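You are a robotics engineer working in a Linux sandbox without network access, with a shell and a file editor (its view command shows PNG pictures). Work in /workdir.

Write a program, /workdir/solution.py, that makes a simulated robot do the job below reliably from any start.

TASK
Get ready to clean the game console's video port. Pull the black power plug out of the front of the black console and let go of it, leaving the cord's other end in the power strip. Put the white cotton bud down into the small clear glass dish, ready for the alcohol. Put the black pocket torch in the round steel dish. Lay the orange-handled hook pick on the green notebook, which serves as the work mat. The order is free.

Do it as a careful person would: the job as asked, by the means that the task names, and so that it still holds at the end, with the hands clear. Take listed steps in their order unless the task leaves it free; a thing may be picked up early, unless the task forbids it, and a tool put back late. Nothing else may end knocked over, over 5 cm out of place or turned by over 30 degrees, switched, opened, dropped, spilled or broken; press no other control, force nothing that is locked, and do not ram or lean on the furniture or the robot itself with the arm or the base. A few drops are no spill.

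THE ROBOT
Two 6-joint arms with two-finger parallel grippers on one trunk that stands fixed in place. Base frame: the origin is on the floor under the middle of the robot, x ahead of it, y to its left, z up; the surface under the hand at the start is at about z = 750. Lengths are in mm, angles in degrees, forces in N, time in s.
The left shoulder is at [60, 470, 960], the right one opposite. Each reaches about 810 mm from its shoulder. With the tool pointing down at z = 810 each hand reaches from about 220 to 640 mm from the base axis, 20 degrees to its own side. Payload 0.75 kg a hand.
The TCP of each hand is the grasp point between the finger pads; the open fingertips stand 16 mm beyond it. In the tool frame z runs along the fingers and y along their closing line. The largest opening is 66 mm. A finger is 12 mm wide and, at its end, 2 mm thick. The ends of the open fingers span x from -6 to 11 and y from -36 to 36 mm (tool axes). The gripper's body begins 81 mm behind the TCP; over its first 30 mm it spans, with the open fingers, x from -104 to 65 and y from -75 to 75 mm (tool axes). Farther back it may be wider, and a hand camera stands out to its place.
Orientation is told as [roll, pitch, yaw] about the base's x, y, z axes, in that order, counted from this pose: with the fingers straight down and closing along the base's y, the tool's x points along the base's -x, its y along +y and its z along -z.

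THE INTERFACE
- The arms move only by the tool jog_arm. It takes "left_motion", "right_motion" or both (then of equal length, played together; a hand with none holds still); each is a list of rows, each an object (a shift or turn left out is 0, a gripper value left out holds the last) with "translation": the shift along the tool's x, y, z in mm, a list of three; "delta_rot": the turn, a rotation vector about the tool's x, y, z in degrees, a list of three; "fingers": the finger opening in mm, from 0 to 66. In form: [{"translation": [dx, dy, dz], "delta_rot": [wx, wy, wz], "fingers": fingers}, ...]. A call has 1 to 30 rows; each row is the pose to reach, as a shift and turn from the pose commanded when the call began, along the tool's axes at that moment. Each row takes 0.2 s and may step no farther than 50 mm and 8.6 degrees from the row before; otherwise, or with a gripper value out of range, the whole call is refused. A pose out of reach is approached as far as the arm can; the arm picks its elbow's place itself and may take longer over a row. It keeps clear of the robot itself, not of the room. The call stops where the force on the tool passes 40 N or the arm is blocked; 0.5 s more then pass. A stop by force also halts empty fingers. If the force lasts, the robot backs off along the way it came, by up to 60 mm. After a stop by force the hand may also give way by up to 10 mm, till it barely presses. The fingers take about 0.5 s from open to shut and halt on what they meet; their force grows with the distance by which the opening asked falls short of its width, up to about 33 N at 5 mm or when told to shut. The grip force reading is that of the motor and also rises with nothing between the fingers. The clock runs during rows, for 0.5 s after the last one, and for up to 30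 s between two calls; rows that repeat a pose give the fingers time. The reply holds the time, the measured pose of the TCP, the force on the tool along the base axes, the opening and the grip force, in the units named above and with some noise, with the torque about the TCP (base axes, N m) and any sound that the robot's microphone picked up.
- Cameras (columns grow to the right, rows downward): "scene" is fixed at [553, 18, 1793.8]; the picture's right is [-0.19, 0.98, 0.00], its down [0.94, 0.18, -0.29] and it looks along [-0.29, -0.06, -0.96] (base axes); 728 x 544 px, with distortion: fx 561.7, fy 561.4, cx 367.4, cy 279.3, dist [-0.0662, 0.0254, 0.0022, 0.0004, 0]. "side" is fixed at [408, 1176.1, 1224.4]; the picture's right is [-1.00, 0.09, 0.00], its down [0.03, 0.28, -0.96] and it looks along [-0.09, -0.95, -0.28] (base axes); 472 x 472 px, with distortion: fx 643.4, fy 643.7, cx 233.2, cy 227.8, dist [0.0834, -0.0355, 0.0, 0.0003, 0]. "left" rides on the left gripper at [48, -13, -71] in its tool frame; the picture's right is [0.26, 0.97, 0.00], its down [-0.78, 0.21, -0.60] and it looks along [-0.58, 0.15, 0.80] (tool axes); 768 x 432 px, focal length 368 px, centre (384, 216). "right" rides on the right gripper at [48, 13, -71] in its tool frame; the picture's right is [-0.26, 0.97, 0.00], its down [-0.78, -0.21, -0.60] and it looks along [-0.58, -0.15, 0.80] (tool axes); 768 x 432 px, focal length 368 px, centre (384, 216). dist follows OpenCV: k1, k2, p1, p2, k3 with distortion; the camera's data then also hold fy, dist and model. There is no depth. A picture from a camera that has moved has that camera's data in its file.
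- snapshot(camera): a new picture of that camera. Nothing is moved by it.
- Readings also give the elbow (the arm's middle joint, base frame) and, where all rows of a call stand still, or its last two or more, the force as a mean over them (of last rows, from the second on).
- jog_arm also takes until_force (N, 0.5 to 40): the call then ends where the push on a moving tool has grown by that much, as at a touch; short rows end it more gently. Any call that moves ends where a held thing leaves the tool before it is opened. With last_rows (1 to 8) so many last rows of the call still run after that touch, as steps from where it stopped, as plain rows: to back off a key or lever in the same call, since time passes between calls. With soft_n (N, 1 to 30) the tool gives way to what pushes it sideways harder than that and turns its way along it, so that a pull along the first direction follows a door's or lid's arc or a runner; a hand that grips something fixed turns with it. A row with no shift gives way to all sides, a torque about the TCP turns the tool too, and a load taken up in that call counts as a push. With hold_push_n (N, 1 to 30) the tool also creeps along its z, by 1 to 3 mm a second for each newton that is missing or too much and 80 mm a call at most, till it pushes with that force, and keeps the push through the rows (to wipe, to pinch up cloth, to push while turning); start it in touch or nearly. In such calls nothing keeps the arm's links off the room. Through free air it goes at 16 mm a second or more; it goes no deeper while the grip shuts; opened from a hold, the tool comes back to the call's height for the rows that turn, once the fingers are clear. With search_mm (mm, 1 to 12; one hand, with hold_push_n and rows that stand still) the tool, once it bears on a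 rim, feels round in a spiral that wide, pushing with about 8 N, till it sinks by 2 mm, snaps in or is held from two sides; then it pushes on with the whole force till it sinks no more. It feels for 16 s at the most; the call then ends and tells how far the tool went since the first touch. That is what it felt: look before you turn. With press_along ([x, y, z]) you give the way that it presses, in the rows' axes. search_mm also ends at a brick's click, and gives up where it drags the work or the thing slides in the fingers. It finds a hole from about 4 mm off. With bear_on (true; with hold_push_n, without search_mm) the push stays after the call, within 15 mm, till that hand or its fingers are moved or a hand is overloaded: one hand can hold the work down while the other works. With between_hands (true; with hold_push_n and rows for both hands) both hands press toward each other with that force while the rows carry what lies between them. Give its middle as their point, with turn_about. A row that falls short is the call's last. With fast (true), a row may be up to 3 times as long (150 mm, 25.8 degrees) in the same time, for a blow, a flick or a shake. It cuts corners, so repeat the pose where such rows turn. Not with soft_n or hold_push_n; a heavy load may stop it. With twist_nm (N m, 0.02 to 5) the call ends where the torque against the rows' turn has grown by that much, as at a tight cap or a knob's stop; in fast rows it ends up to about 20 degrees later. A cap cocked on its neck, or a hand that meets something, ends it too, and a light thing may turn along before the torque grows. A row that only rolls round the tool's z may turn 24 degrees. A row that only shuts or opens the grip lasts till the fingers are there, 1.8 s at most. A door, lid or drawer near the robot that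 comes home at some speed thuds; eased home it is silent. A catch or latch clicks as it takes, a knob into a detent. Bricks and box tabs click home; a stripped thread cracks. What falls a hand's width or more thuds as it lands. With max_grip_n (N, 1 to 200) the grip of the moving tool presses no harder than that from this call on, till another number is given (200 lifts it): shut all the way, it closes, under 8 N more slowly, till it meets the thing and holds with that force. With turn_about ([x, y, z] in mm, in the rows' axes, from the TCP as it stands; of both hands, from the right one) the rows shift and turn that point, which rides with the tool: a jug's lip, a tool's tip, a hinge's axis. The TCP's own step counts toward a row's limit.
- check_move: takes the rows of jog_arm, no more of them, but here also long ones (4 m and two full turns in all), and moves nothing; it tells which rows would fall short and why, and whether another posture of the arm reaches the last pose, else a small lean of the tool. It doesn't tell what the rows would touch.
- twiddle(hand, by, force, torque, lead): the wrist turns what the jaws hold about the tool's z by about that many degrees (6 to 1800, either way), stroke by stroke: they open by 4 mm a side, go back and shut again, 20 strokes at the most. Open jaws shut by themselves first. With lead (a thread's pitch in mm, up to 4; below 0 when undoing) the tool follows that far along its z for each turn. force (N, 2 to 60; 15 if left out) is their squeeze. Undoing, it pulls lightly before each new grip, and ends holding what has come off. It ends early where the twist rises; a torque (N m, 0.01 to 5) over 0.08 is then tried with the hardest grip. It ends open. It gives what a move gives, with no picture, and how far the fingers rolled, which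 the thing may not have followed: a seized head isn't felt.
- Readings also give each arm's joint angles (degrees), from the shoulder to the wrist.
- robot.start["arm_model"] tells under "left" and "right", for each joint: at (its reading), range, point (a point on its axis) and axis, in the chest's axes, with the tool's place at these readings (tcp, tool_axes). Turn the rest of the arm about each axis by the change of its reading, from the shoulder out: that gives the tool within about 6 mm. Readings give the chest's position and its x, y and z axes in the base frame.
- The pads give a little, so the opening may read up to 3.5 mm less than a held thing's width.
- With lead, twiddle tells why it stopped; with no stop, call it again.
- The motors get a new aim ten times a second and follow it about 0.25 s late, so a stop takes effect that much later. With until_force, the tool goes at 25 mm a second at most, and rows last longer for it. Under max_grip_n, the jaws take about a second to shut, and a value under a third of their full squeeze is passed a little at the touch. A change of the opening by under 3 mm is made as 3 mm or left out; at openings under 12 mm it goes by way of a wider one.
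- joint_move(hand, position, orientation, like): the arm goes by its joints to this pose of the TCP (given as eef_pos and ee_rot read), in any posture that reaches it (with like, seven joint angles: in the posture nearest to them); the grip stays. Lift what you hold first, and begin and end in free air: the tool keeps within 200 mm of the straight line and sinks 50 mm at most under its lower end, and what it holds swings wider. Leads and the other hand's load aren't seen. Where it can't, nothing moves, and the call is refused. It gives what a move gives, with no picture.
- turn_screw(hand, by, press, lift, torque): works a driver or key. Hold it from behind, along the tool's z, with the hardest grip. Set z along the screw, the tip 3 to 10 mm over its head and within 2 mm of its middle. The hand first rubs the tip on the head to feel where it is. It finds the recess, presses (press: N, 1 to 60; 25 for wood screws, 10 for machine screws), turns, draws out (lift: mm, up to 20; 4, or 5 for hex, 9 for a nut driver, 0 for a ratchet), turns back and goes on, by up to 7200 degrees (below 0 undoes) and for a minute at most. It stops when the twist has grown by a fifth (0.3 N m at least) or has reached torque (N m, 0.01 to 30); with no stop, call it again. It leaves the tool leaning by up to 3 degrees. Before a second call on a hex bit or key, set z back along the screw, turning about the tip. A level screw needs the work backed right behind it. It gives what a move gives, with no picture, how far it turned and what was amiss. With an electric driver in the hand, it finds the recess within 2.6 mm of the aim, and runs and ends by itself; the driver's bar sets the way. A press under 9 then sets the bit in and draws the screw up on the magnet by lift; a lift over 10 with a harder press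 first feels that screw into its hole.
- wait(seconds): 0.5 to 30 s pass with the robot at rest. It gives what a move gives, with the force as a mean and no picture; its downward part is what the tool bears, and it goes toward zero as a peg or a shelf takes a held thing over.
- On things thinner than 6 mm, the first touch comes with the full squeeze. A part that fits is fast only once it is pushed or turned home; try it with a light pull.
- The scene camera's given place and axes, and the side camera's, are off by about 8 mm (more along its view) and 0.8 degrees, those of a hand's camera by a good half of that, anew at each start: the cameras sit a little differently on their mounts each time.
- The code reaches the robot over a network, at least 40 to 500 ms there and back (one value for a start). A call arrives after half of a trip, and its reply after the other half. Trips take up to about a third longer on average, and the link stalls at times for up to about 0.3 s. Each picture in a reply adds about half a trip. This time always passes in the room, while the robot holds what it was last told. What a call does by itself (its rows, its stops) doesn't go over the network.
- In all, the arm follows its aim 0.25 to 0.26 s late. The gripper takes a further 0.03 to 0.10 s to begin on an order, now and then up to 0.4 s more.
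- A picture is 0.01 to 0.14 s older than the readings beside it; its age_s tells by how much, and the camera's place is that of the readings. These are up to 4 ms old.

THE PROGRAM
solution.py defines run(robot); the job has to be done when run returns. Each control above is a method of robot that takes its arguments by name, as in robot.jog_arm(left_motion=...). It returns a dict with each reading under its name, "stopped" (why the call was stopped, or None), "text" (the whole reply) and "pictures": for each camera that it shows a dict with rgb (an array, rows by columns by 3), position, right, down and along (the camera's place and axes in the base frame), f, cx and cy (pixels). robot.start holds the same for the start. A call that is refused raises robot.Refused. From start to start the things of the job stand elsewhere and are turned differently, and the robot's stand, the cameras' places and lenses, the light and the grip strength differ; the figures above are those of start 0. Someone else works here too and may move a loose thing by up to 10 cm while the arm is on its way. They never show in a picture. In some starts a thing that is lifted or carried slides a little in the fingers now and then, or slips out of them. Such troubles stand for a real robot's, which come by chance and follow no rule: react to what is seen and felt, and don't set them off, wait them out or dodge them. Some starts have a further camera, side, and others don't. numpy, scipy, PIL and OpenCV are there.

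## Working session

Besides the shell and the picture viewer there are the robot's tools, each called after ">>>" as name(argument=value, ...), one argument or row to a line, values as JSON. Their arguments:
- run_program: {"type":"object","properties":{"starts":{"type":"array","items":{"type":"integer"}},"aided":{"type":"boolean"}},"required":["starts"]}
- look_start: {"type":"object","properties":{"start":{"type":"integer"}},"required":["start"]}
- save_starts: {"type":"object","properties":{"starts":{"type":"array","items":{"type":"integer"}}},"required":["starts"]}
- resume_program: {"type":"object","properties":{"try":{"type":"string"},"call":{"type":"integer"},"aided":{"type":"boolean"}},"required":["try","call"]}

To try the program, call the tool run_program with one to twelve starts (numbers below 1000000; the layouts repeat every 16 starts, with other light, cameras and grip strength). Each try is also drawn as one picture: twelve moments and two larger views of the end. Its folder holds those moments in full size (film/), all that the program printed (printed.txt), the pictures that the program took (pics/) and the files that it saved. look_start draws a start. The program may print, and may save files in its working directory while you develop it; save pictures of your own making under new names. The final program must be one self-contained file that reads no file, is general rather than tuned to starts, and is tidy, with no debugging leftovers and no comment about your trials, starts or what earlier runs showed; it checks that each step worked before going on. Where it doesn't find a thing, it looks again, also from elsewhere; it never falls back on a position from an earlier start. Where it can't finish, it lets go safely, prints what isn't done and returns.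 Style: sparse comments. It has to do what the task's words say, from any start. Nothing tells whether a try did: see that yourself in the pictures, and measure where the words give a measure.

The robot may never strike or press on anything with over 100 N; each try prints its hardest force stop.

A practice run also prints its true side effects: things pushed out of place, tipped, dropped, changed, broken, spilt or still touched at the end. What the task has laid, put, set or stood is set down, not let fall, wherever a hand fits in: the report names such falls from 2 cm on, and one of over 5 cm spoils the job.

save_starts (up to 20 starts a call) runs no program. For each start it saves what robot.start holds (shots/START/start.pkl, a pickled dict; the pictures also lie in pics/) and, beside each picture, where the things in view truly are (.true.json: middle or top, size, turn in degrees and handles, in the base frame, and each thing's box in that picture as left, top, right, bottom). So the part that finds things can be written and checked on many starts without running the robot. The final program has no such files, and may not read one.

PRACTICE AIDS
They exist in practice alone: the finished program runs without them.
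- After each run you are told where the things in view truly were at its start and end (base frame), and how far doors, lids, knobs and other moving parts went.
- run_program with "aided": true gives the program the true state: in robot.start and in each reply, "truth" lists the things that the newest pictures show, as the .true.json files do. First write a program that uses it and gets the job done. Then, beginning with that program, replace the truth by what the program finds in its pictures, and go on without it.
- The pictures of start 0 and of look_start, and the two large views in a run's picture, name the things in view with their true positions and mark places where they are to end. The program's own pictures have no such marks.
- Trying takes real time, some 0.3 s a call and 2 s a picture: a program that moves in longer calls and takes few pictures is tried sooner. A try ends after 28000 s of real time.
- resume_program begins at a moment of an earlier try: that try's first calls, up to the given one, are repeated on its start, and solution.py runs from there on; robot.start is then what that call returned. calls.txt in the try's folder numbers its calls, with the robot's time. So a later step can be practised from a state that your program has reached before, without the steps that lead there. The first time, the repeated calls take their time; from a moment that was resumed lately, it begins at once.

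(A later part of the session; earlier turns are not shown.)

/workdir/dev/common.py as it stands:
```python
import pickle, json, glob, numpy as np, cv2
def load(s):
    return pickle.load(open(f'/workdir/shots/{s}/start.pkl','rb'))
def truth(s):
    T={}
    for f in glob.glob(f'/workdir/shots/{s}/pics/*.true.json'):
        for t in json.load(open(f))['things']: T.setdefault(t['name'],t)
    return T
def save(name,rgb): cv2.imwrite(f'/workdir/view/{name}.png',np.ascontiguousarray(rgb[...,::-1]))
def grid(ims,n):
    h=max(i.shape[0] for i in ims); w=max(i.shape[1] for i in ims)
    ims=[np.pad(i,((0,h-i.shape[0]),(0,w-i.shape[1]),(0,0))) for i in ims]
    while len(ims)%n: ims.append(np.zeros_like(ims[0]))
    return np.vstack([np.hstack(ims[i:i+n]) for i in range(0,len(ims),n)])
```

View /workdir/view/sc0.png

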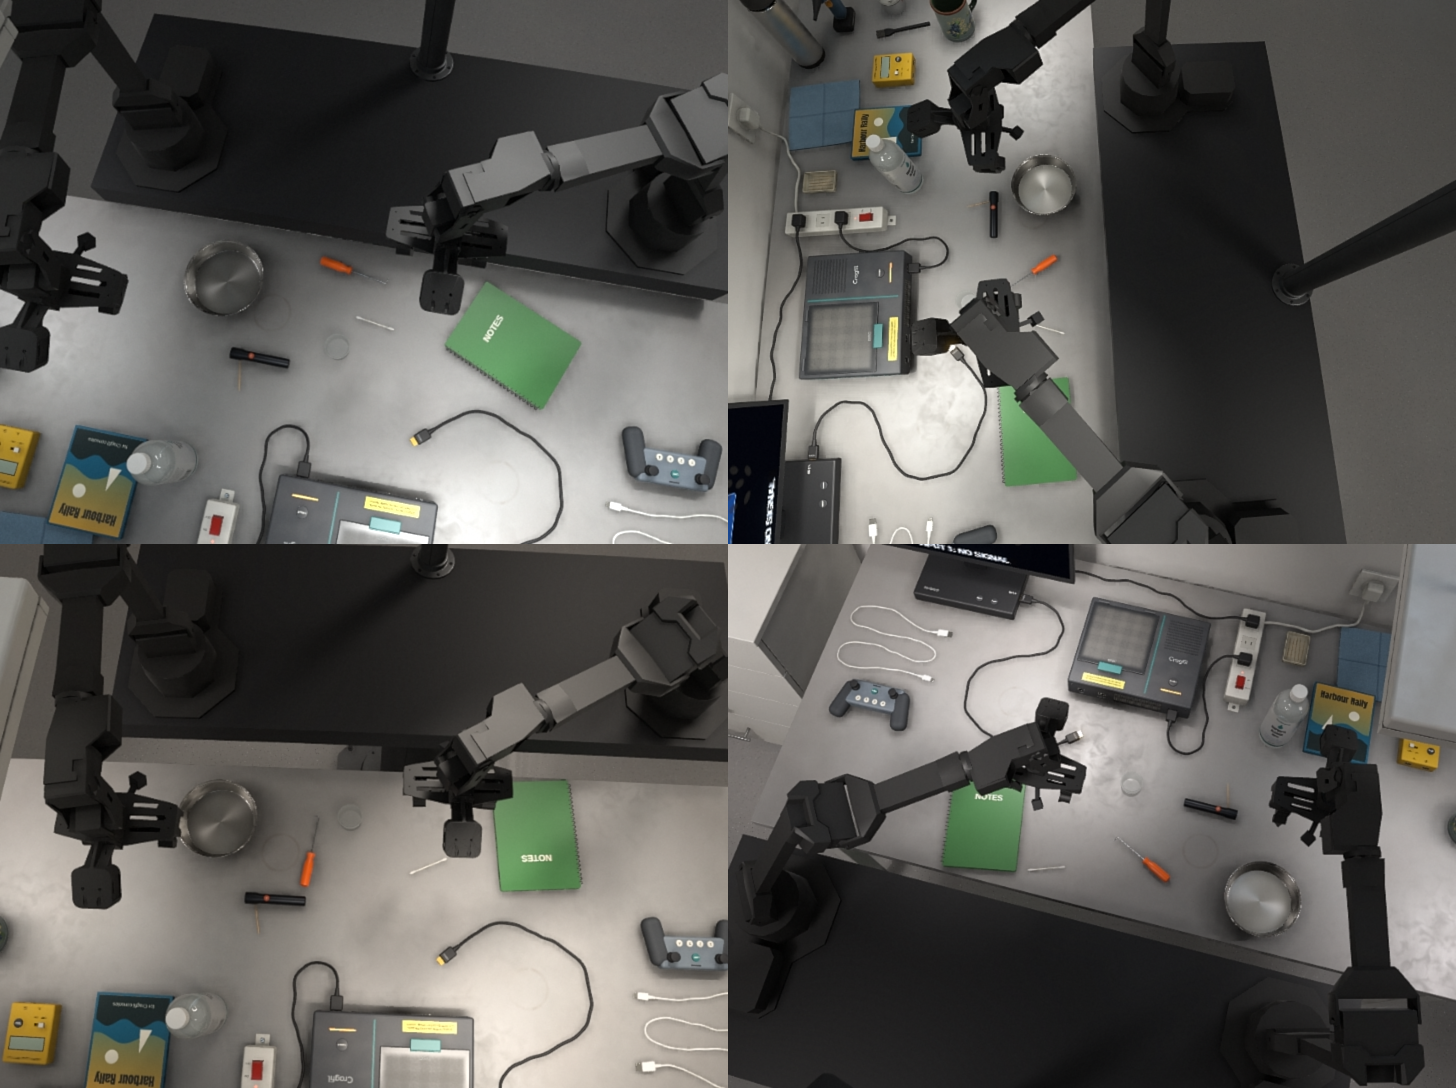

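View /workdir/view/sc1.png

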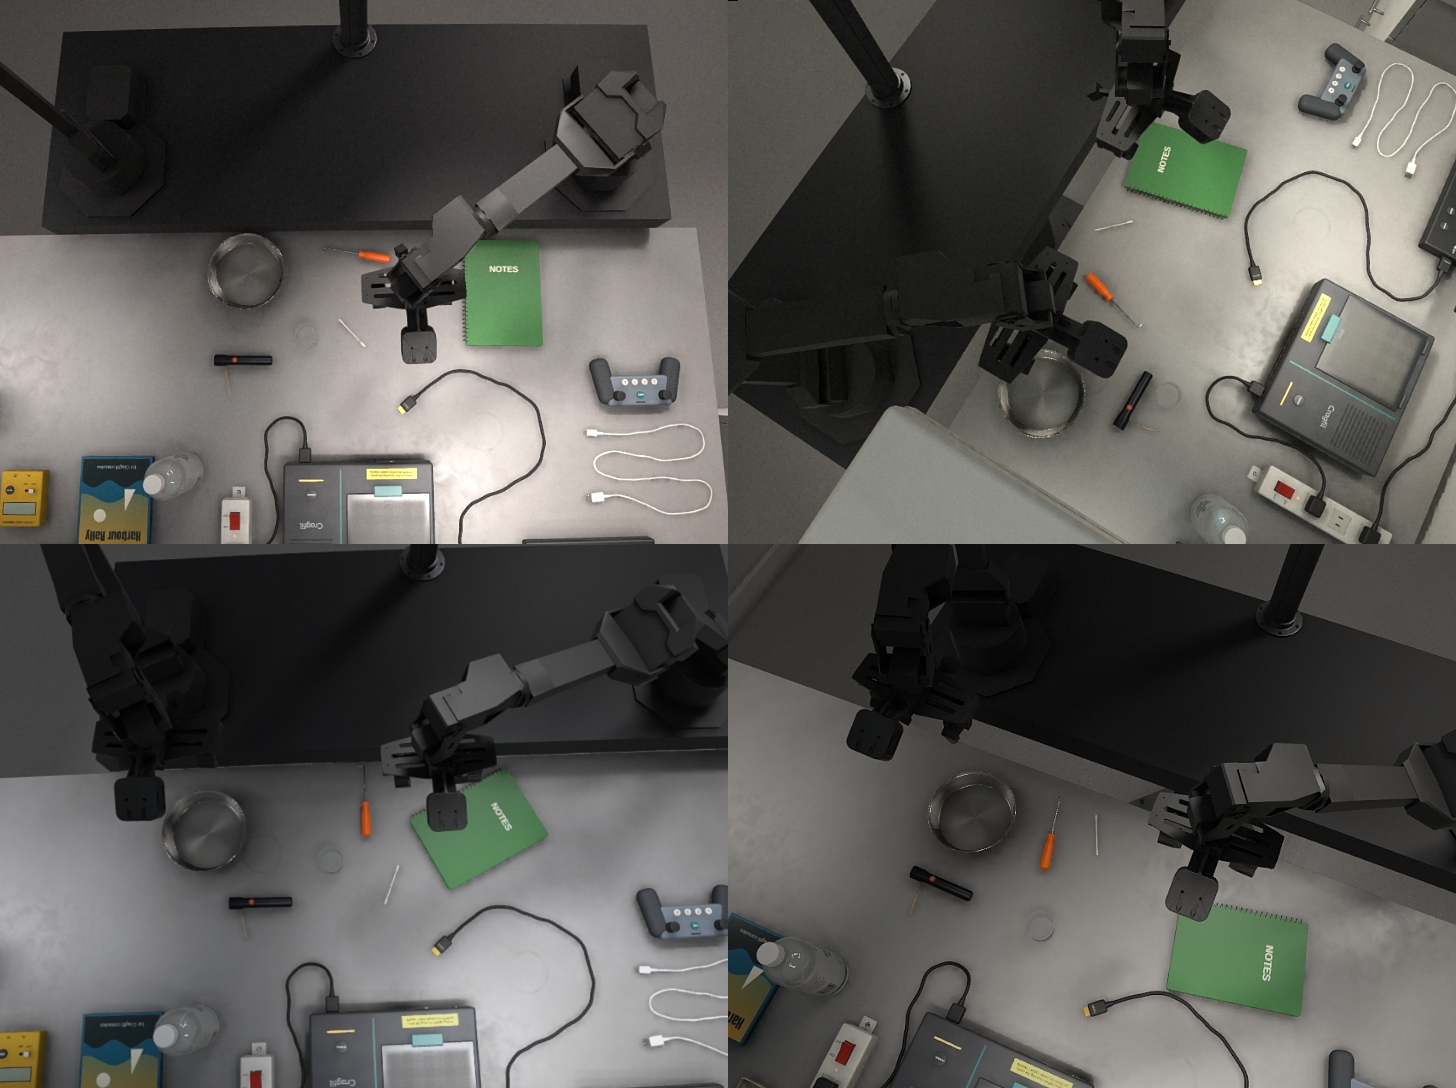

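View /workdir/view/sc2.png

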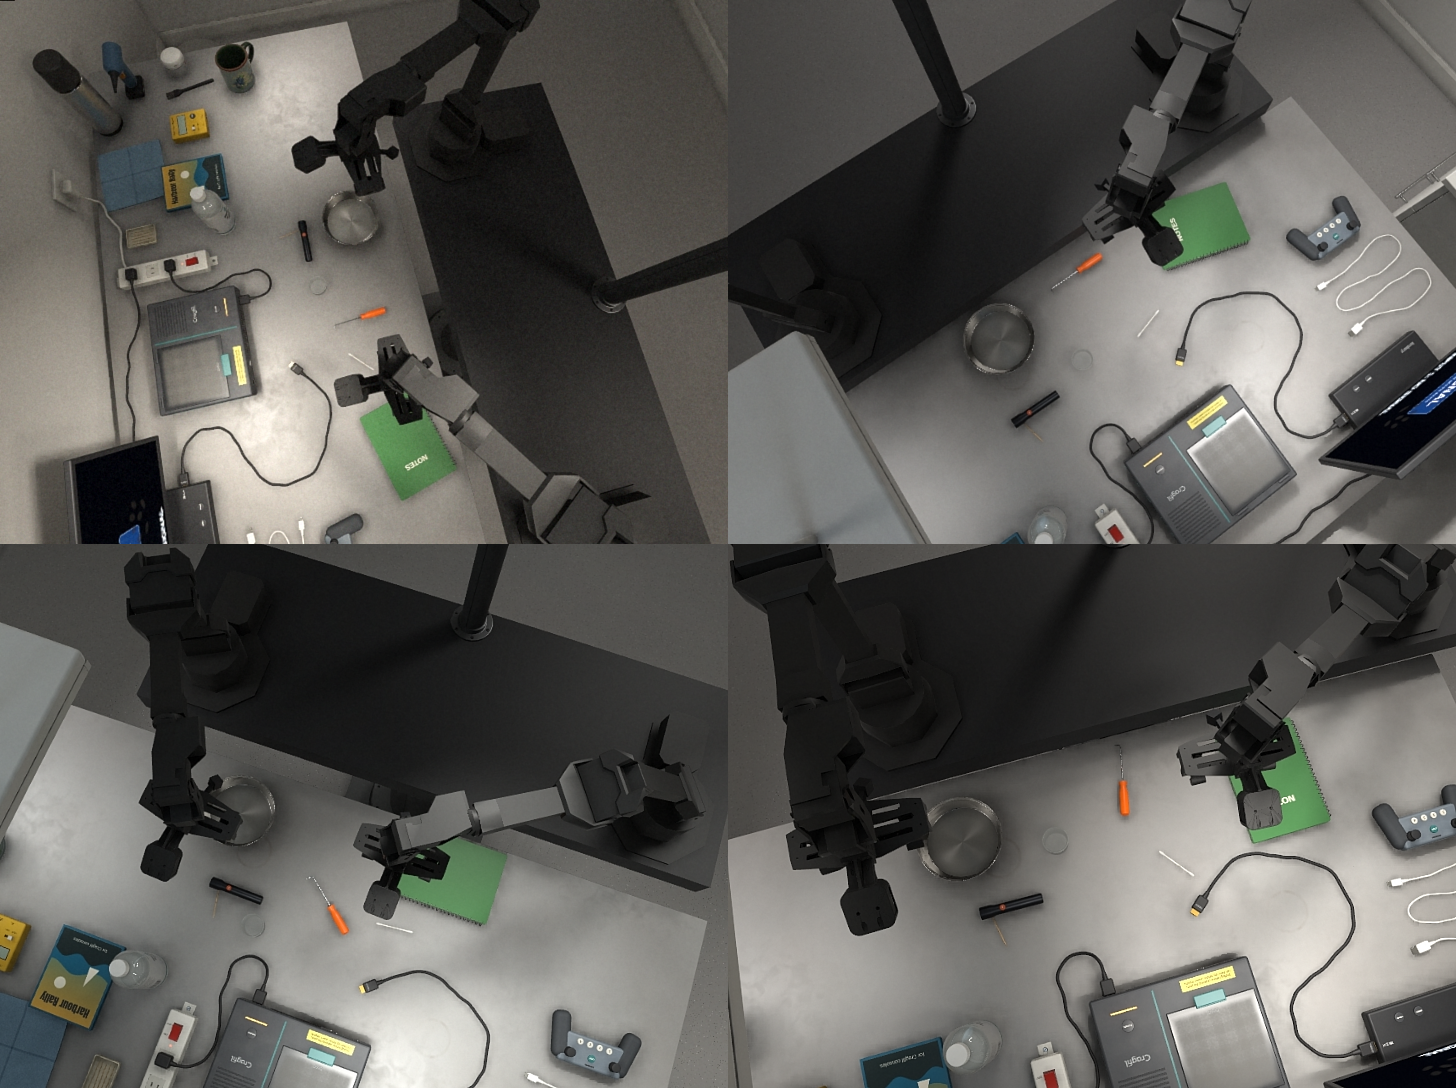

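View /workdir/view/sc3.png

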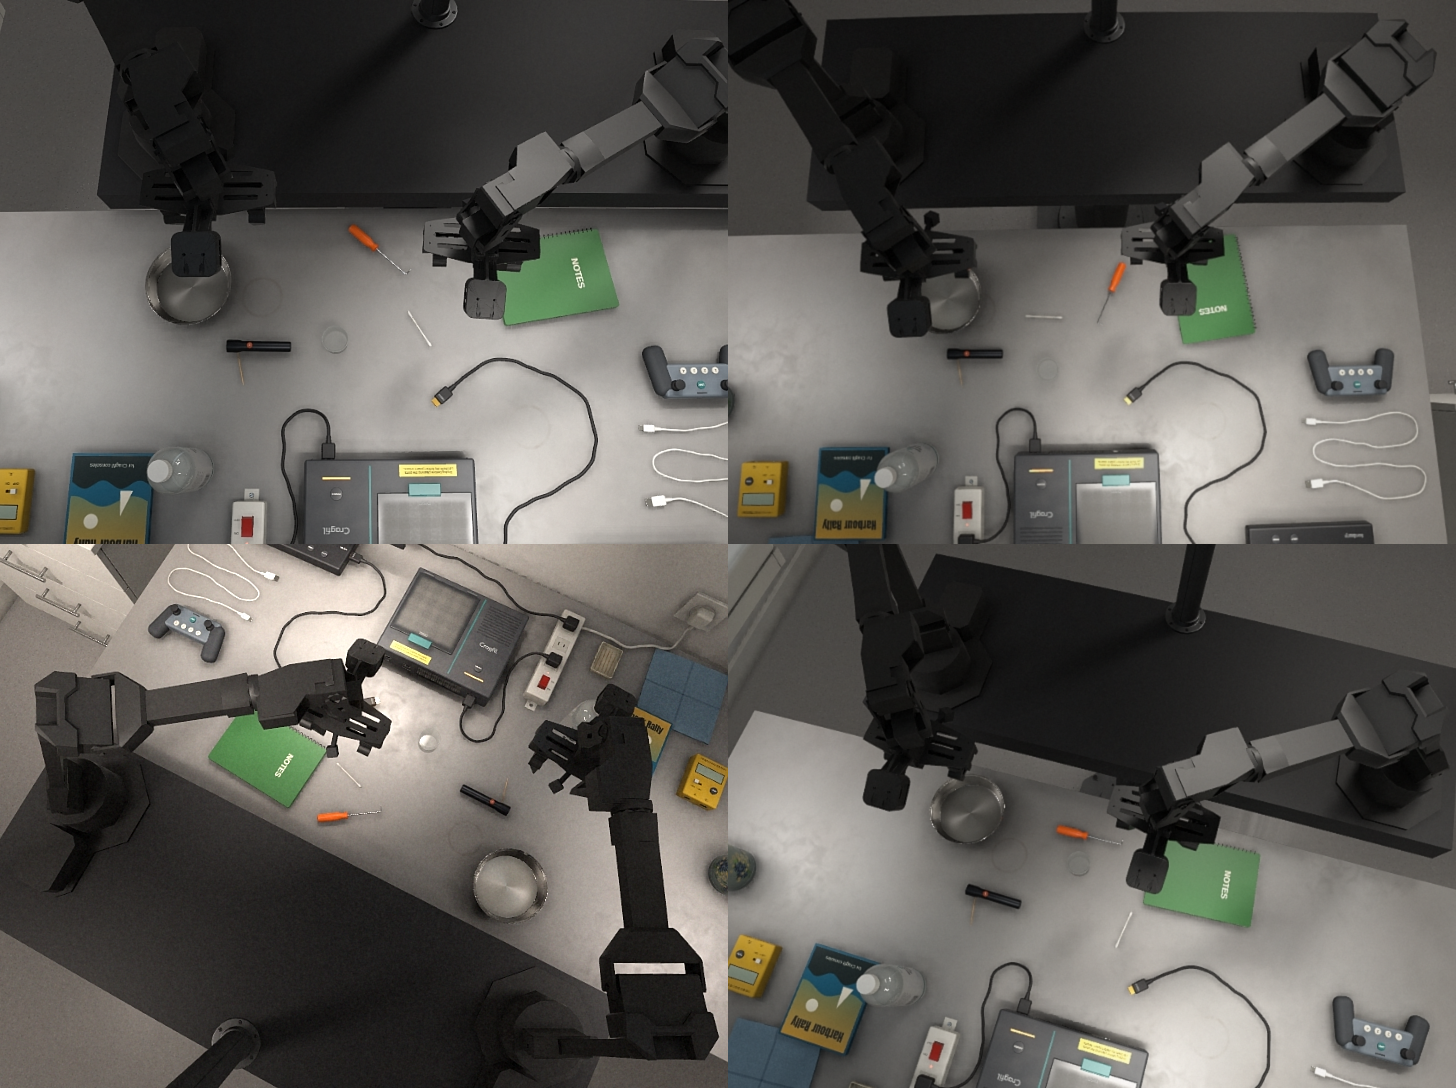

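```bash
cd /workdir/dev; cat > camerr.py <<'E'
from common import *
from scipy.spatial.transform import Rotation as Ro
from scipy.optimize import least_squares
def proj(c,P,R=None,t=None):
    R=np.array([c['right'],c['down'],c['along']]) if R is None else R
    t=c['position'] if t is None else t
    q=(P-t)@R.T; x=q[...,:2]/q[...,2:]
    if 'dist' in c:
        k1,k2,p1,p2,k3=c['dist']; r=(x**2).sum(-1,keepdims=True)
        x=x*(1+k1*r+k2*r*r)
    return x*[c['f'],c.get('fy',c['f'])]+[c['cx'],c['cy']]
for s in range(16):
    d=load(s)
    for cam in ['scene','left','right']:
        c=d['pictures'][cam]; T=json.load(open(f'/workdir/shots/{s}/pics/000_{cam}.true.json'))['things']
        h,w=c['rgb'].shape[:2]
        T=[t for t in T if t['box'][0]>1 and t['box'][1]>1 and t['box'][2]<w-2 and t['box'][3]<h-2 and t['box'][2]-t['box'][0]<120 and 'cord' not in t['name'] and 'lead' not in t['name']]
        if not T: continue
        P=np.array([t['centre'] for t in T]); U=np.array([[(t['box'][0]+t['box'][2])/2,(t['box'][1]+t['box'][3])/2] for t in T])
        e=proj(c,P)-U
        print(s,cam,len(T),np.round(np.median(e,0),1),np.round(e.std(0),1), c['f'],c['cx'],c['cy'],c.get('dist') is not None,end=' | ')
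    print()
print(truth(3)['game console'] if 'game console' in truth(3) else [truth(s).get('game console') for s in range(16)])
print([truth(s).get('console power cord') for s in range(16)])
save('h',grid([load(s)['pictures'][c]['rgb'] for s in (1,7,10) for c in ('right','left')],2))
E
python3 camerr.py
```

```text
0 scene 15 [-6.7 -2.9] [4.6 3. ] 561.7 367.4 279.3 True | Traceback (most recent call last):
  File "/workdir/dev/camerr.py", line 17, in <module>
    T=[t for t in T if t['box'][0]>1 and t['box'][1]>1 and t['box'][2]<w-2 and t['box'][3]<h-2 and t['box'][2]-t['box'][0]<120 and 'cord' not in t['name'] and 'lead' not in t['name']]
                       ~^^^^^^^
KeyError: 'box'
```

View /workdir/view/h.png

```text
The path /workdir/view/h.png does not exist. Please provide a valid path.
```

```bash
cd /workdir/dev; sed -i "s/if t\['box'\]\[0\]>1/if 'box' in t and t['box'][0]>1/" camerr.py; python3 camerr.py
```

```text
0 scene 15 [-6.7 -2.9] [4.6 3. ] 561.7 367.4 279.3 True | 0 left 5 [-16.1   9.7] [3.1 6.5] 368.5 384.0 216.0 False | 0 right 4 [-4.4  1.6] [3.1 4.3] 368.5 384.0 216.0 False | 
1 scene 12 [4.3 1.4] [1.5 1.9] 456.8 367.4 279.3 True | 1 left 2 [29.2 -4.2] [9.1 1.1] 368.5 384.0 216.0 False | 1 right 6 [10.3  2.8] [3.6 3.3] 368.5 384.0 216.0 False | 
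2 scene 13 [-5.1  6.9] [1.3 2.4] 598.2 367.4 279.3 True | 2 left 3 [-12.9   3.8] [3.3 5.1] 368.5 384.0 216.0 False | 2 right 4 [3.5 5.1] [2.8 3. ] 368.5 384.0 216.0 False | 
3 scene 10 [-1.2  4.8] [1.4 2.1] 689.4 367.4 279.3 True | 3 left 1 [4.7 1.3] [0. 0.] 368.5 384.0 216.0 False | 3 right 6 [14.5 -6.1] [3.4 2.7] 368.5 384.0 216.0 False | 
4 scene 11 [ 1.8 -6.4] [2.2 2.2] 597.7 367.4 279.3 True | 4 left 1 [ 2.9 -0.1] [0. 0.] 368.5 384.0 216.0 False | 4 right 1 [ -5.7 -34.7] [0. 0.] 368.5 384.0 216.0 False | 
5 scene 9 [-13.1   5.3] [1.8 1.5] 547.5 367.4 279.3 True | 5 left 3 [15.8  8.6] [3.3 2.3] 368.5 384.0 216.0 False | 5 right 6 [11.3  7. ] [2.2 3.9] 368.5 384.0 216.0 False | 
6 scene 12 [1.7 4.4] [2.2 2.1] 584.5 367.4 279.3 True | 6 left 3 [ 3.4 26. ] [8.1 4.2] 368.5 384.0 216.0 False | 6 right 7 [13.4 13.8] [6.5 5.5] 368.5 384.0 216.0 False | 
7 scene 11 [-5.6  0.5] [1.4 1.9] 600.7 367.4 279.3 True | 7 left 3 [19.5 -6.8] [2.  6.9] 368.5 384.0 216.0 False | 7 right 6 [-23.6  26.2] [14.9  4. ] 368.5 384.0 216.0 False | 
8 scene 9 [5.1 0.1] [0.7 2.1] 425.6 367.4 279.3 True | 8 left 3 [14.4 21.1] [3.5 3.2] 368.5 384.0 216.0 False | 8 right 5 [ 8.2 -8.6] [6.7 3.7] 368.5 384.0 216.0 False | 
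9 scene 8 [ 7.9 -1.8] [2.  0.7] 572.1 367.4 279.3 True | 9 left 3 [  2.2 -13.1] [1.  2.6] 368.5 384.0 216.0 False | 9 right 1 [ -2.1 -24.2] [0. 0.] 368.5 384.0 216.0 False | 
10 scene 12 [-2.5 -4.8] [1.7 2.7] 689.4 367.4 279.3 True | 10 left 4 [-12.8  -3.5] [3. 3.] 368.5 384.0 216.0 False | 10 right 6 [-20.   -3.2] [1.3 3.7] 368.5 384.0 216.0 False | 
11 scene 15 [-9.2  3.3] [2.4 2.1] 607.5 367.4 279.3 True | 11 left 4 [-27.4  -6.1] [16.4  4.8] 368.5 384.0 216.0 False | 11 right 5 [-29.   -9.2] [7.1 4.8] 368.5 384.0 216.0 False | 
12 scene 12 [7.4 4.7] [1.5 2. ] 624.9 367.4 279.3 True | 12 left 4 [-17.6   5.8] [11.2  7.3] 368.5 384.0 216.0 False | 12 right 9 [ 2.9 12.7] [1.4 3.2] 368.5 384.0 216.0 False | 
13 scene 12 [2.1 6. ] [1.8 1.9] 519.3 367.4 279.3 True | 13 left 2 [-26.   -2.8] [7.8 3.4] 368.5 384.0 216.0 False | 13 right 10 [7.4 6.1] [4.9 4. ] 368.5 384.0 216.0 False | 
14 scene 13 [4.2 2.3] [5.9 2.5] 497.3 367.4 279.3 True | 14 left 4 [2.1 1.8] [7.4 4.4] 368.5 384.0 216.0 False | 14 right 6 [-12.3  -1.7] [7.2 9.8] 368.5 384.0 216.0 False | 
15 scene 12 [-2.8  7.8] [2.  2.4] 523.7 367.4 279.3 True | 15 left 5 [ -8.7 -11.3] [4.8 4.4] 368.5 384.0 216.0 False | 15 right 5 [0.4 6.4] [3.  2.9] 368.5 384.0 216.0 False | 
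[None, None, None, None, {'name': 'game console', 'centre': [730.0, 0.0, 778.0], 'size': [270.0, 220.0, 56.0], 'yaw': -90.0, 'tilt': 0, 'foot_top_z': [750.0, 806.0], 'box': [-13, 257, 72, 359]}, None, None, None, None, None, None, None, {'name': 'game console', 'centre': [730.0, -100.0, 778.0], 'size': [270.0, 220.0, 56.0], 'yaw': -90.0, 'tilt': 0, 'foot_top_z': [750.0, 806.0], 'box': [316, 162, 480, 273]}, None, None, None]
[None, {'name': 'console power cord', 'centre': [642.0, -154.0, 763.0], 'corners': [[762.0, -165.0, 780.0], [552.0, -105.0, 770.0], [546.0, -158.0, 753.0], [775.0, -198.0, 794.0]], 'top_z': 794.0, 'box': [338, 305, 481, 367]}, {'name': 'console power cord', 'centre': [692.0, -204.0, 763.0], 'corners': [[812.0, -215.0, 780.0], [602.0, -156.0, 770.0], [596.0, -208.0, 753.0], [825.0, -248.0, 794.0]], 'top_z': 794.0, 'box': [348, 271, 480, 304]}, None, {'name': 'console power cord', 'centre': [642.0, -154.0, 763.0], 'corners': [[762.0, -165.0, 780.0], [552.0, -105.0, 770.0], [546.0, -158.0, 753.0], [775.0, -198.0, 794.0]], 'top_z': 794.0, 'box': [71, 267, 98, 273]}, None, None, None, None, None, {'name': 'console power cord', 'centre': [692.0, -204.0, 763.0], 'corners': [[812.0, -215.0, 780.0], [602.0, -156.0, 770.0], [596.0, -208.0, 753.0], [825.0, -248.0, 794.0]], 'top_z': 794.0, 'box': [64, 297, 103, 307]}, None, None, {'name': 'console power cord', 'centre': [692.0, -204.0, 763.0], 'corners': [[812.0, -215.0, 780.0], [602.0, -155.0, 770.0], [596.0, -208.0, 753.0], [825.0, -248.0, 794.0]], 'top_z': 794.0, 'box': [344, 298, 480, 350]}, {'name': 'console power cord', 'centre': [642.0, -154.0, 763.0], 'corners': [[762.0, -165.0, 780.0], [552.0, -105.0, 770.0], [546.0, -158.0, 753.0], [775.0, -198.0, 794.0]], 'top_z': 794.0, 'box': [352, 252, 468, 299]},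 None]
```

View /workdir/view/h.png

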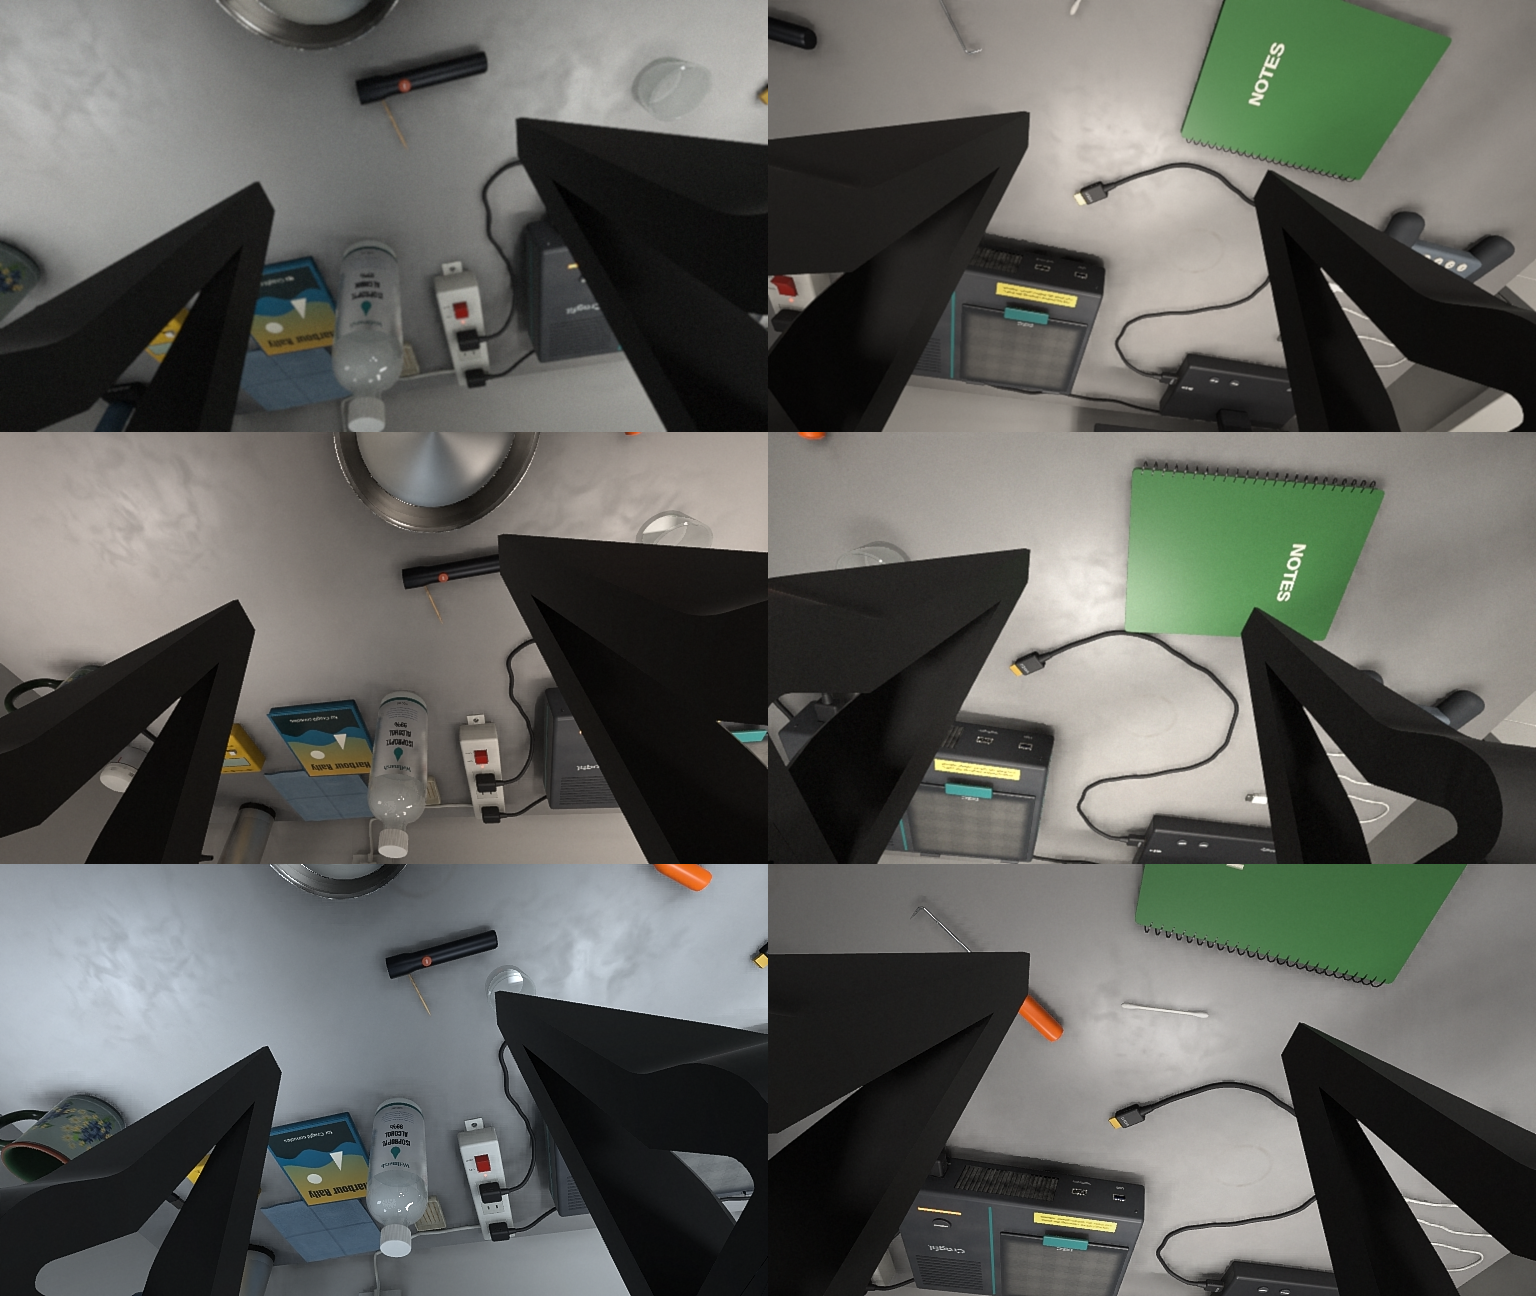

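```bash
cd /workdir; cat > dev/lib0.py <<'E'
import numpy as np, pickle, cv2
from scipy.spatial.transform import Rotation as Ro
R0=np.diag([-1.,1,-1])
def rot(rpy): return Ro.from_euler('xyz',rpy,degrees=True).as_matrix()@R0
def rv(v): return Ro.from_rotvec(v,degrees=True).as_matrix()
def logr(R): return Ro.from_matrix(R).as_rotvec(degrees=True)
class B:
    def __init__(s,robot):
        s.r=robot; s.last=robot.start; s.log=[]; s.truth={}; s.note('start',robot.start)
        s.cmd={h:s.pose(h) for h in('left','right')}
    def note(s,tag,d):
        for t in d.get('truth',[]) or []: s.truth[t['name']]=t
        if 'left_eef_pos' in d: s.last=d
        s.log.append((tag,d))
        return d
    def pose(s,h): return np.array(s.last[h+'_eef_pos']),rot(s.last[h+'_ee_rot'])
    def go(s,h,p,R,fingers=None,step=35,hold=0,**kw):
        p=np.array(p,float); p0,Ra=s.cmd[h]
        t=Ra.T@(p-p0); w=logr(Ra.T@R)
        n=int(max(1,np.ceil(np.linalg.norm(t)/step),np.ceil(np.linalg.norm(w)/7)))
        rows=[dict(translation=list(t*i/n),delta_rot=list(w*i/n)) for i in range(1,n+1)]
        rows+= [dict(rows[-1])]*hold
        if fingers is not None:
            for r in rows: r['fingers']=fingers
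        d=s.note('jog',s.r.jog_arm(**{h+'_motion':rows},**kw))
        s.cmd[h]=(p,R)
        q,Q=s.pose(h)
        print(h,'t',d['time_s'],'cmd',p.round(1),'err',(q-p).round(1),'rot',logr(Q@R.T).round(1),'F',d[h+'_wrist_force'],'gap',d[h+'_finger_gap'],d[h+'_gripper_force'],d['stopped'],list(d.get('pictures',{})))
        if d['stopped']: print(d['text'][:600])
        return d
    def snap(s,c,tag=''):
        return s.note('snap '+c+' '+tag,s.r.snapshot(camera=c))
    def dump(s): pickle.dump(s.log,open('log.pkl','wb'))
E
cat dev/lib0.py > solution.py; cat >> solution.py <<'E'
def run(robot):
    b=B(robot)
    try:
        print([k for k in robot.start]); print(dir(robot))
        T=dict(b.truth)
        d=b.go('left',[330,420,1050],R0); print(d['text']); print(list(d))
        d=b.snap('scene'); print(d['text']); print(list(d)); T=dict(b.truth)
        c=lambda n:np.array(T[n]['centre'])
        g=c('small glass dish')
        b.go('right',[g[0]-10,g[1]-10,950],R0); b.snap('right','glass')
        b.go('right',[g[0]-10,g[1]-10,870],R0); b.snap('right','glass')
        b.go('right',[g[0],g[1],830],R0); b.snap('right','glass')
        t=c('pocket torch')
        b.go('right',[t[0],t[1],860],R0)
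        b.go('right',[t[0],t[1],830],rot([0,0,90])); b.snap('right','torch')
        p=c('console power plug')
        b.go('right',p+[-70,0,80],rot([0,-30,0])); b.snap('right','plug')
        b.go('right',p+[-45,0,35],rot([0,-40,0])); b.snap('right','plug')
        b.go('right',p+[-100,0,100],R0)
        b.go('right',[450,-430,870],R0)
        b.go('right',[450,-430,800],R0)
        for f in(66,40,20,0):
            b.go('right',[450,-430,800],R0,fingers=f,hold=3); b.snap('right','f%d'%f)
        for z in range(780,745,-4):
            b.go('right',[450,-430,z],R0,hold=1)
        b.snap('right','touch')
        b.go('right',[450,-430,800],R0)
        b.go('right',[450,-430,740],R0,until_force=5,step=5)
        b.go('right',[450,-430,740],R0,hold=2)
    finally: b.dump()
E
```

```text
(no output)
```

>>> run_program(
  starts=[0],
  aided=true,
)

```text
start 0: the program ran to its end; ended at 43 s after 39 calls; force stops 0; side effects: none; picture: runs/002_start0/film.png
truly, at the start (base frame, mm): console power plug middle [607.0, -98.0, 779.0], turned -90.0 degrees; cotton bud middle [327.0, -23.0, 752.0], turned -99.0 degrees; small glass dish middle [387.0, -82.0, 767.0], turned 152.0 degrees; pocket torch middle [431.0, -220.0, 760.0], turned -91.0 degrees; steel parts dish middle [298.0, -316.0, 771.0], turned 102.0 degrees; hook pick middle [233.0, -80.0, 758.0], turned 79.0 degrees; notebook middle [325.0, 236.0, 756.0], turned 155.0 degrees; bottle cap middle [635.0, -322.0, 937.0], turned -102.0 degrees; alcohol bottle middle [635.0, -322.0, 846.0], turned -102.0 degrees; torch button middle [430.0, -235.0, 770.0], slid to -0.0 (shut 0.0, open 2.0); wooden toothpick middle [465.0, -253.0, 753.0], turned 13.0 degrees; console video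 plug middle [515.0, 97.0, 755.0], turned -140.0 degrees; blue case lid middle [695.0, -456.0, 763.0], turned to -0.0 degrees (shut 0.0, open 178.0); disc case middle [695.0, -455.0, 756.0], turned -90.0 degrees; tester switch middle [670.0, -607.0, 780.0], slid to 0.0 (shut 0.0, open 12.0); power strip switch middle [722.0, -225.0, 783.0], turned to 12.0 degrees (shut -12.0, open 12.0)
truly, at the end (base frame, mm): console power plug middle [607.0, -98.0, 779.0], turned -90.0 degrees; cotton bud middle [327.0, -23.0, 752.0], turned -99.0 degrees; small glass dish middle [387.0, -82.0, 767.0], turned 152.0 degrees; pocket torch middle [431.0, -220.0, 760.0], turned -91.0 degrees; steel parts dish middle [298.0, -316.0, 771.0], turned 102.0 degrees; hook pick middle [233.0, -80.0, 758.0], turned 79.0 degrees; notebook middle [325.0, 236.0, 756.0], turned 155.0 degrees; wooden toothpick middle [465.0, -253.0, 753.0], turned 13.0 degrees; torch button middle [430.0, -235.0, 770.0], slid to -0.0 (shut 0.0, open 2.0); alcohol bottle middle [635.0, -322.0, 846.0], turned -102.0 degrees; blue case lid middle [695.0, -456.0, 763.0], turned to -0.0 degrees (shut 0.0, open 178.0); disc case middle [695.0, -455.0, 756.0], turned -90.0 degrees; bottle cap middle [635.0, -322.0, 937.0], turned -102.0 degrees; tester switch middle [670.0, -607.0, 780.0], slid to 0.0 (shut 0.0, open 12.0); lead tester middle [685.0, -630.0, 764.0], turned -90.0 degrees; test button middle [669.0, -650.0, 779.0], slid to -0.0 (shut 0.0, open 2.0)
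truly, parts that move: torch button slides from 0 (shut) to 2 (open) mm: -0 at the start, -0 to -0 on the way, -0 at the end; blue case lid turns from 0 (shut) to 178 (open) degrees: -0 at the start, -0 to -0 on the way, -0 at the end; tester switch slides from 0 (shut) to 12 (open) mm: 0 at the start, 0 to 0 on the way, 0 at the end; power strip switch turns from -12 (shut) to 12 (open) degrees: 12 at the start, 12 to 12 on the way, 12 at the end; right thumb stick turns from 0 (shut) to 20 (open) degrees: 0 at the start, 0 to 0 on the way, 0 at the end; number four button slides from 0 (shut) to 2 (open) mm: -0 at the start, -0 to -0 on the way, -0 at the end; number three button slides from 0 (shut) to 2 (open) mm: -0 at the start, -0 to -0 on the way, -0 at the end; right stick dome turns from 0 (shut) to 20 (open) degrees: -0 at the start, -0 to -0 on the way, -0 at the end
  800.] err [3.2 1.6 5.2] rot [ 0.1 -0.9  0.3] F [3.0, 0.1, 5.6] gap 40.0 0.2 None []
right t 28.0 cmd [ 450. -430.  800.] err [2.4 1.5 4.8] rot [ 0.  -0.6  0.3] F [-3.4, -1.3, 3.5] gap 20.0 0.1 None []
right t 29.8 cmd [ 450. -430.  800.] err [2.2 1.5 4.5] rot [ 0.1 -0.5 -0.1] F [-1.9, -0.7, 4.6] gap 0.0 26.4 None []
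right t 30.9 cmd [ 450. -430.  780.] err [3.2 2.  6.7] rot [ 0.1 -0.8 -0.1] F [3.6, 0.0, 6.3] gap 0.0 25.8 None []
right t 31.9 cmd [ 450. -430.  776.] err [2.1 1.8 5.3] rot [ 0.1 -0.5 -0.1] F [-1.9, 0.2, 5.4] gap 0.0 25.6 None []
right t 32.9 cmd [ 450. -430.  772.] err [2.5 1.6 5.4] rot [ 0.1 -0.5 -0.1] F [-2.2, -0.7, 5.2] gap 0.0 25.7 None []
right t 33.9 cmd [ 450. -430.  768.] err [3.4 1.9 6.3] rot [ 0.1 -0.7 -0.1] F [1.9, 0.4, 5.5] gap 0.0 26.0 None []
right t 34.9 cmd [ 450. -430.  764.] err [3.1 1.8 5.4] rot [ 0.1 -0.6  0. ] F [-0.3, 0.4, 5.8] gap 0.0 25.7 None []
right t 35.9 cmd [ 450. -430.  760.] err [2.8 1.6 6.3] rot [ 0.1 -0.6  0. ] F [-1.6, 0.1, 7.9] gap 0.0 26.5 None []
right t 36.9 cmd [ 450. -430.  756.] err [ 3.   1.6 10.2] rot [ 0.1 -0.7  0. ] F [-3.5, -0.9, 17.2] gap 0.0 25.4 None []
right t 37.8 cmd [ 450. -430.  752.] err [ 3.1  1.5 14. ] rot [ 0.1 -0.7  0. ] F [-7.8, -0.9, 26.5] gap 0.0 25.7 None []
right t 38.8 cmd [ 450. -430.  748.] err [ 3.3  1.4 17.9] rot [ 0.1 -0.8  0. ] F [-12.3, -0.4, 35.3] gap 0.0 26.1 None []
right t 40.0 cmd [ 450. -430.  800.] err [ -4.8   0.5 -10.4] rot [-0.1  1.6 -0.1] F [-3.6, 0.4, -9.2] gap 0.0 26.3 None []
right t 41.5 cmd [ 450. -430.  740.] err [ 1.2  0.8 49.8] rot [ 0.1 -0.1 -0.1] F [3.1, -0.3, -1.1] gap 0.0 26.1 stopped in row 5 (right hand): the force on the tool changed by as much as was asked; the commanded pose now lies on the row's line, as far along as the tool got []
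time_s: 41.5
left_eef_pos: [331.0, 420.1, 1047.6]
left_ee_rot: [-1.1, 0.5, -0.1]
left_wrist_force: [-3.3, -0.2, -3.1]
left_ft_torque: [0.07, -0.2, 0.0]
left_finger_gap: 66.0
left_gripper_force: 0.0
left_joint angles: [9.6, -15.5, 0.0, 108.9, 1.2, 86.9, 9.4]
left_elbow: [37.8, 473.9, 1265.1]
right_eef_pos: [451.2, -429.2, 789.8]
right_ee_rot: [0.1, -0.1, -0.1]
right_wrist_force: [3.1, -0.3, -1.1]
right_ft_torque: [0.07, -0.33, -0.04]
right_finger_gap: 0.0
right_gripper_force: 26.1
right_joint angles: [5.9, 25.7, 0.0, 110.0, 0.1, 44.2, 5.9]
right_elbow: [243.0, -451.2, 1204.0]
right joints allow
right t 42.7 cmd [ 450. -430.  740.] err [ 1.1  0.8 49.8] rot [ 0.1 -0.1 -0.1] F [-1.6, 0.1, -1.1] gap 0.0 26.2 None []
```

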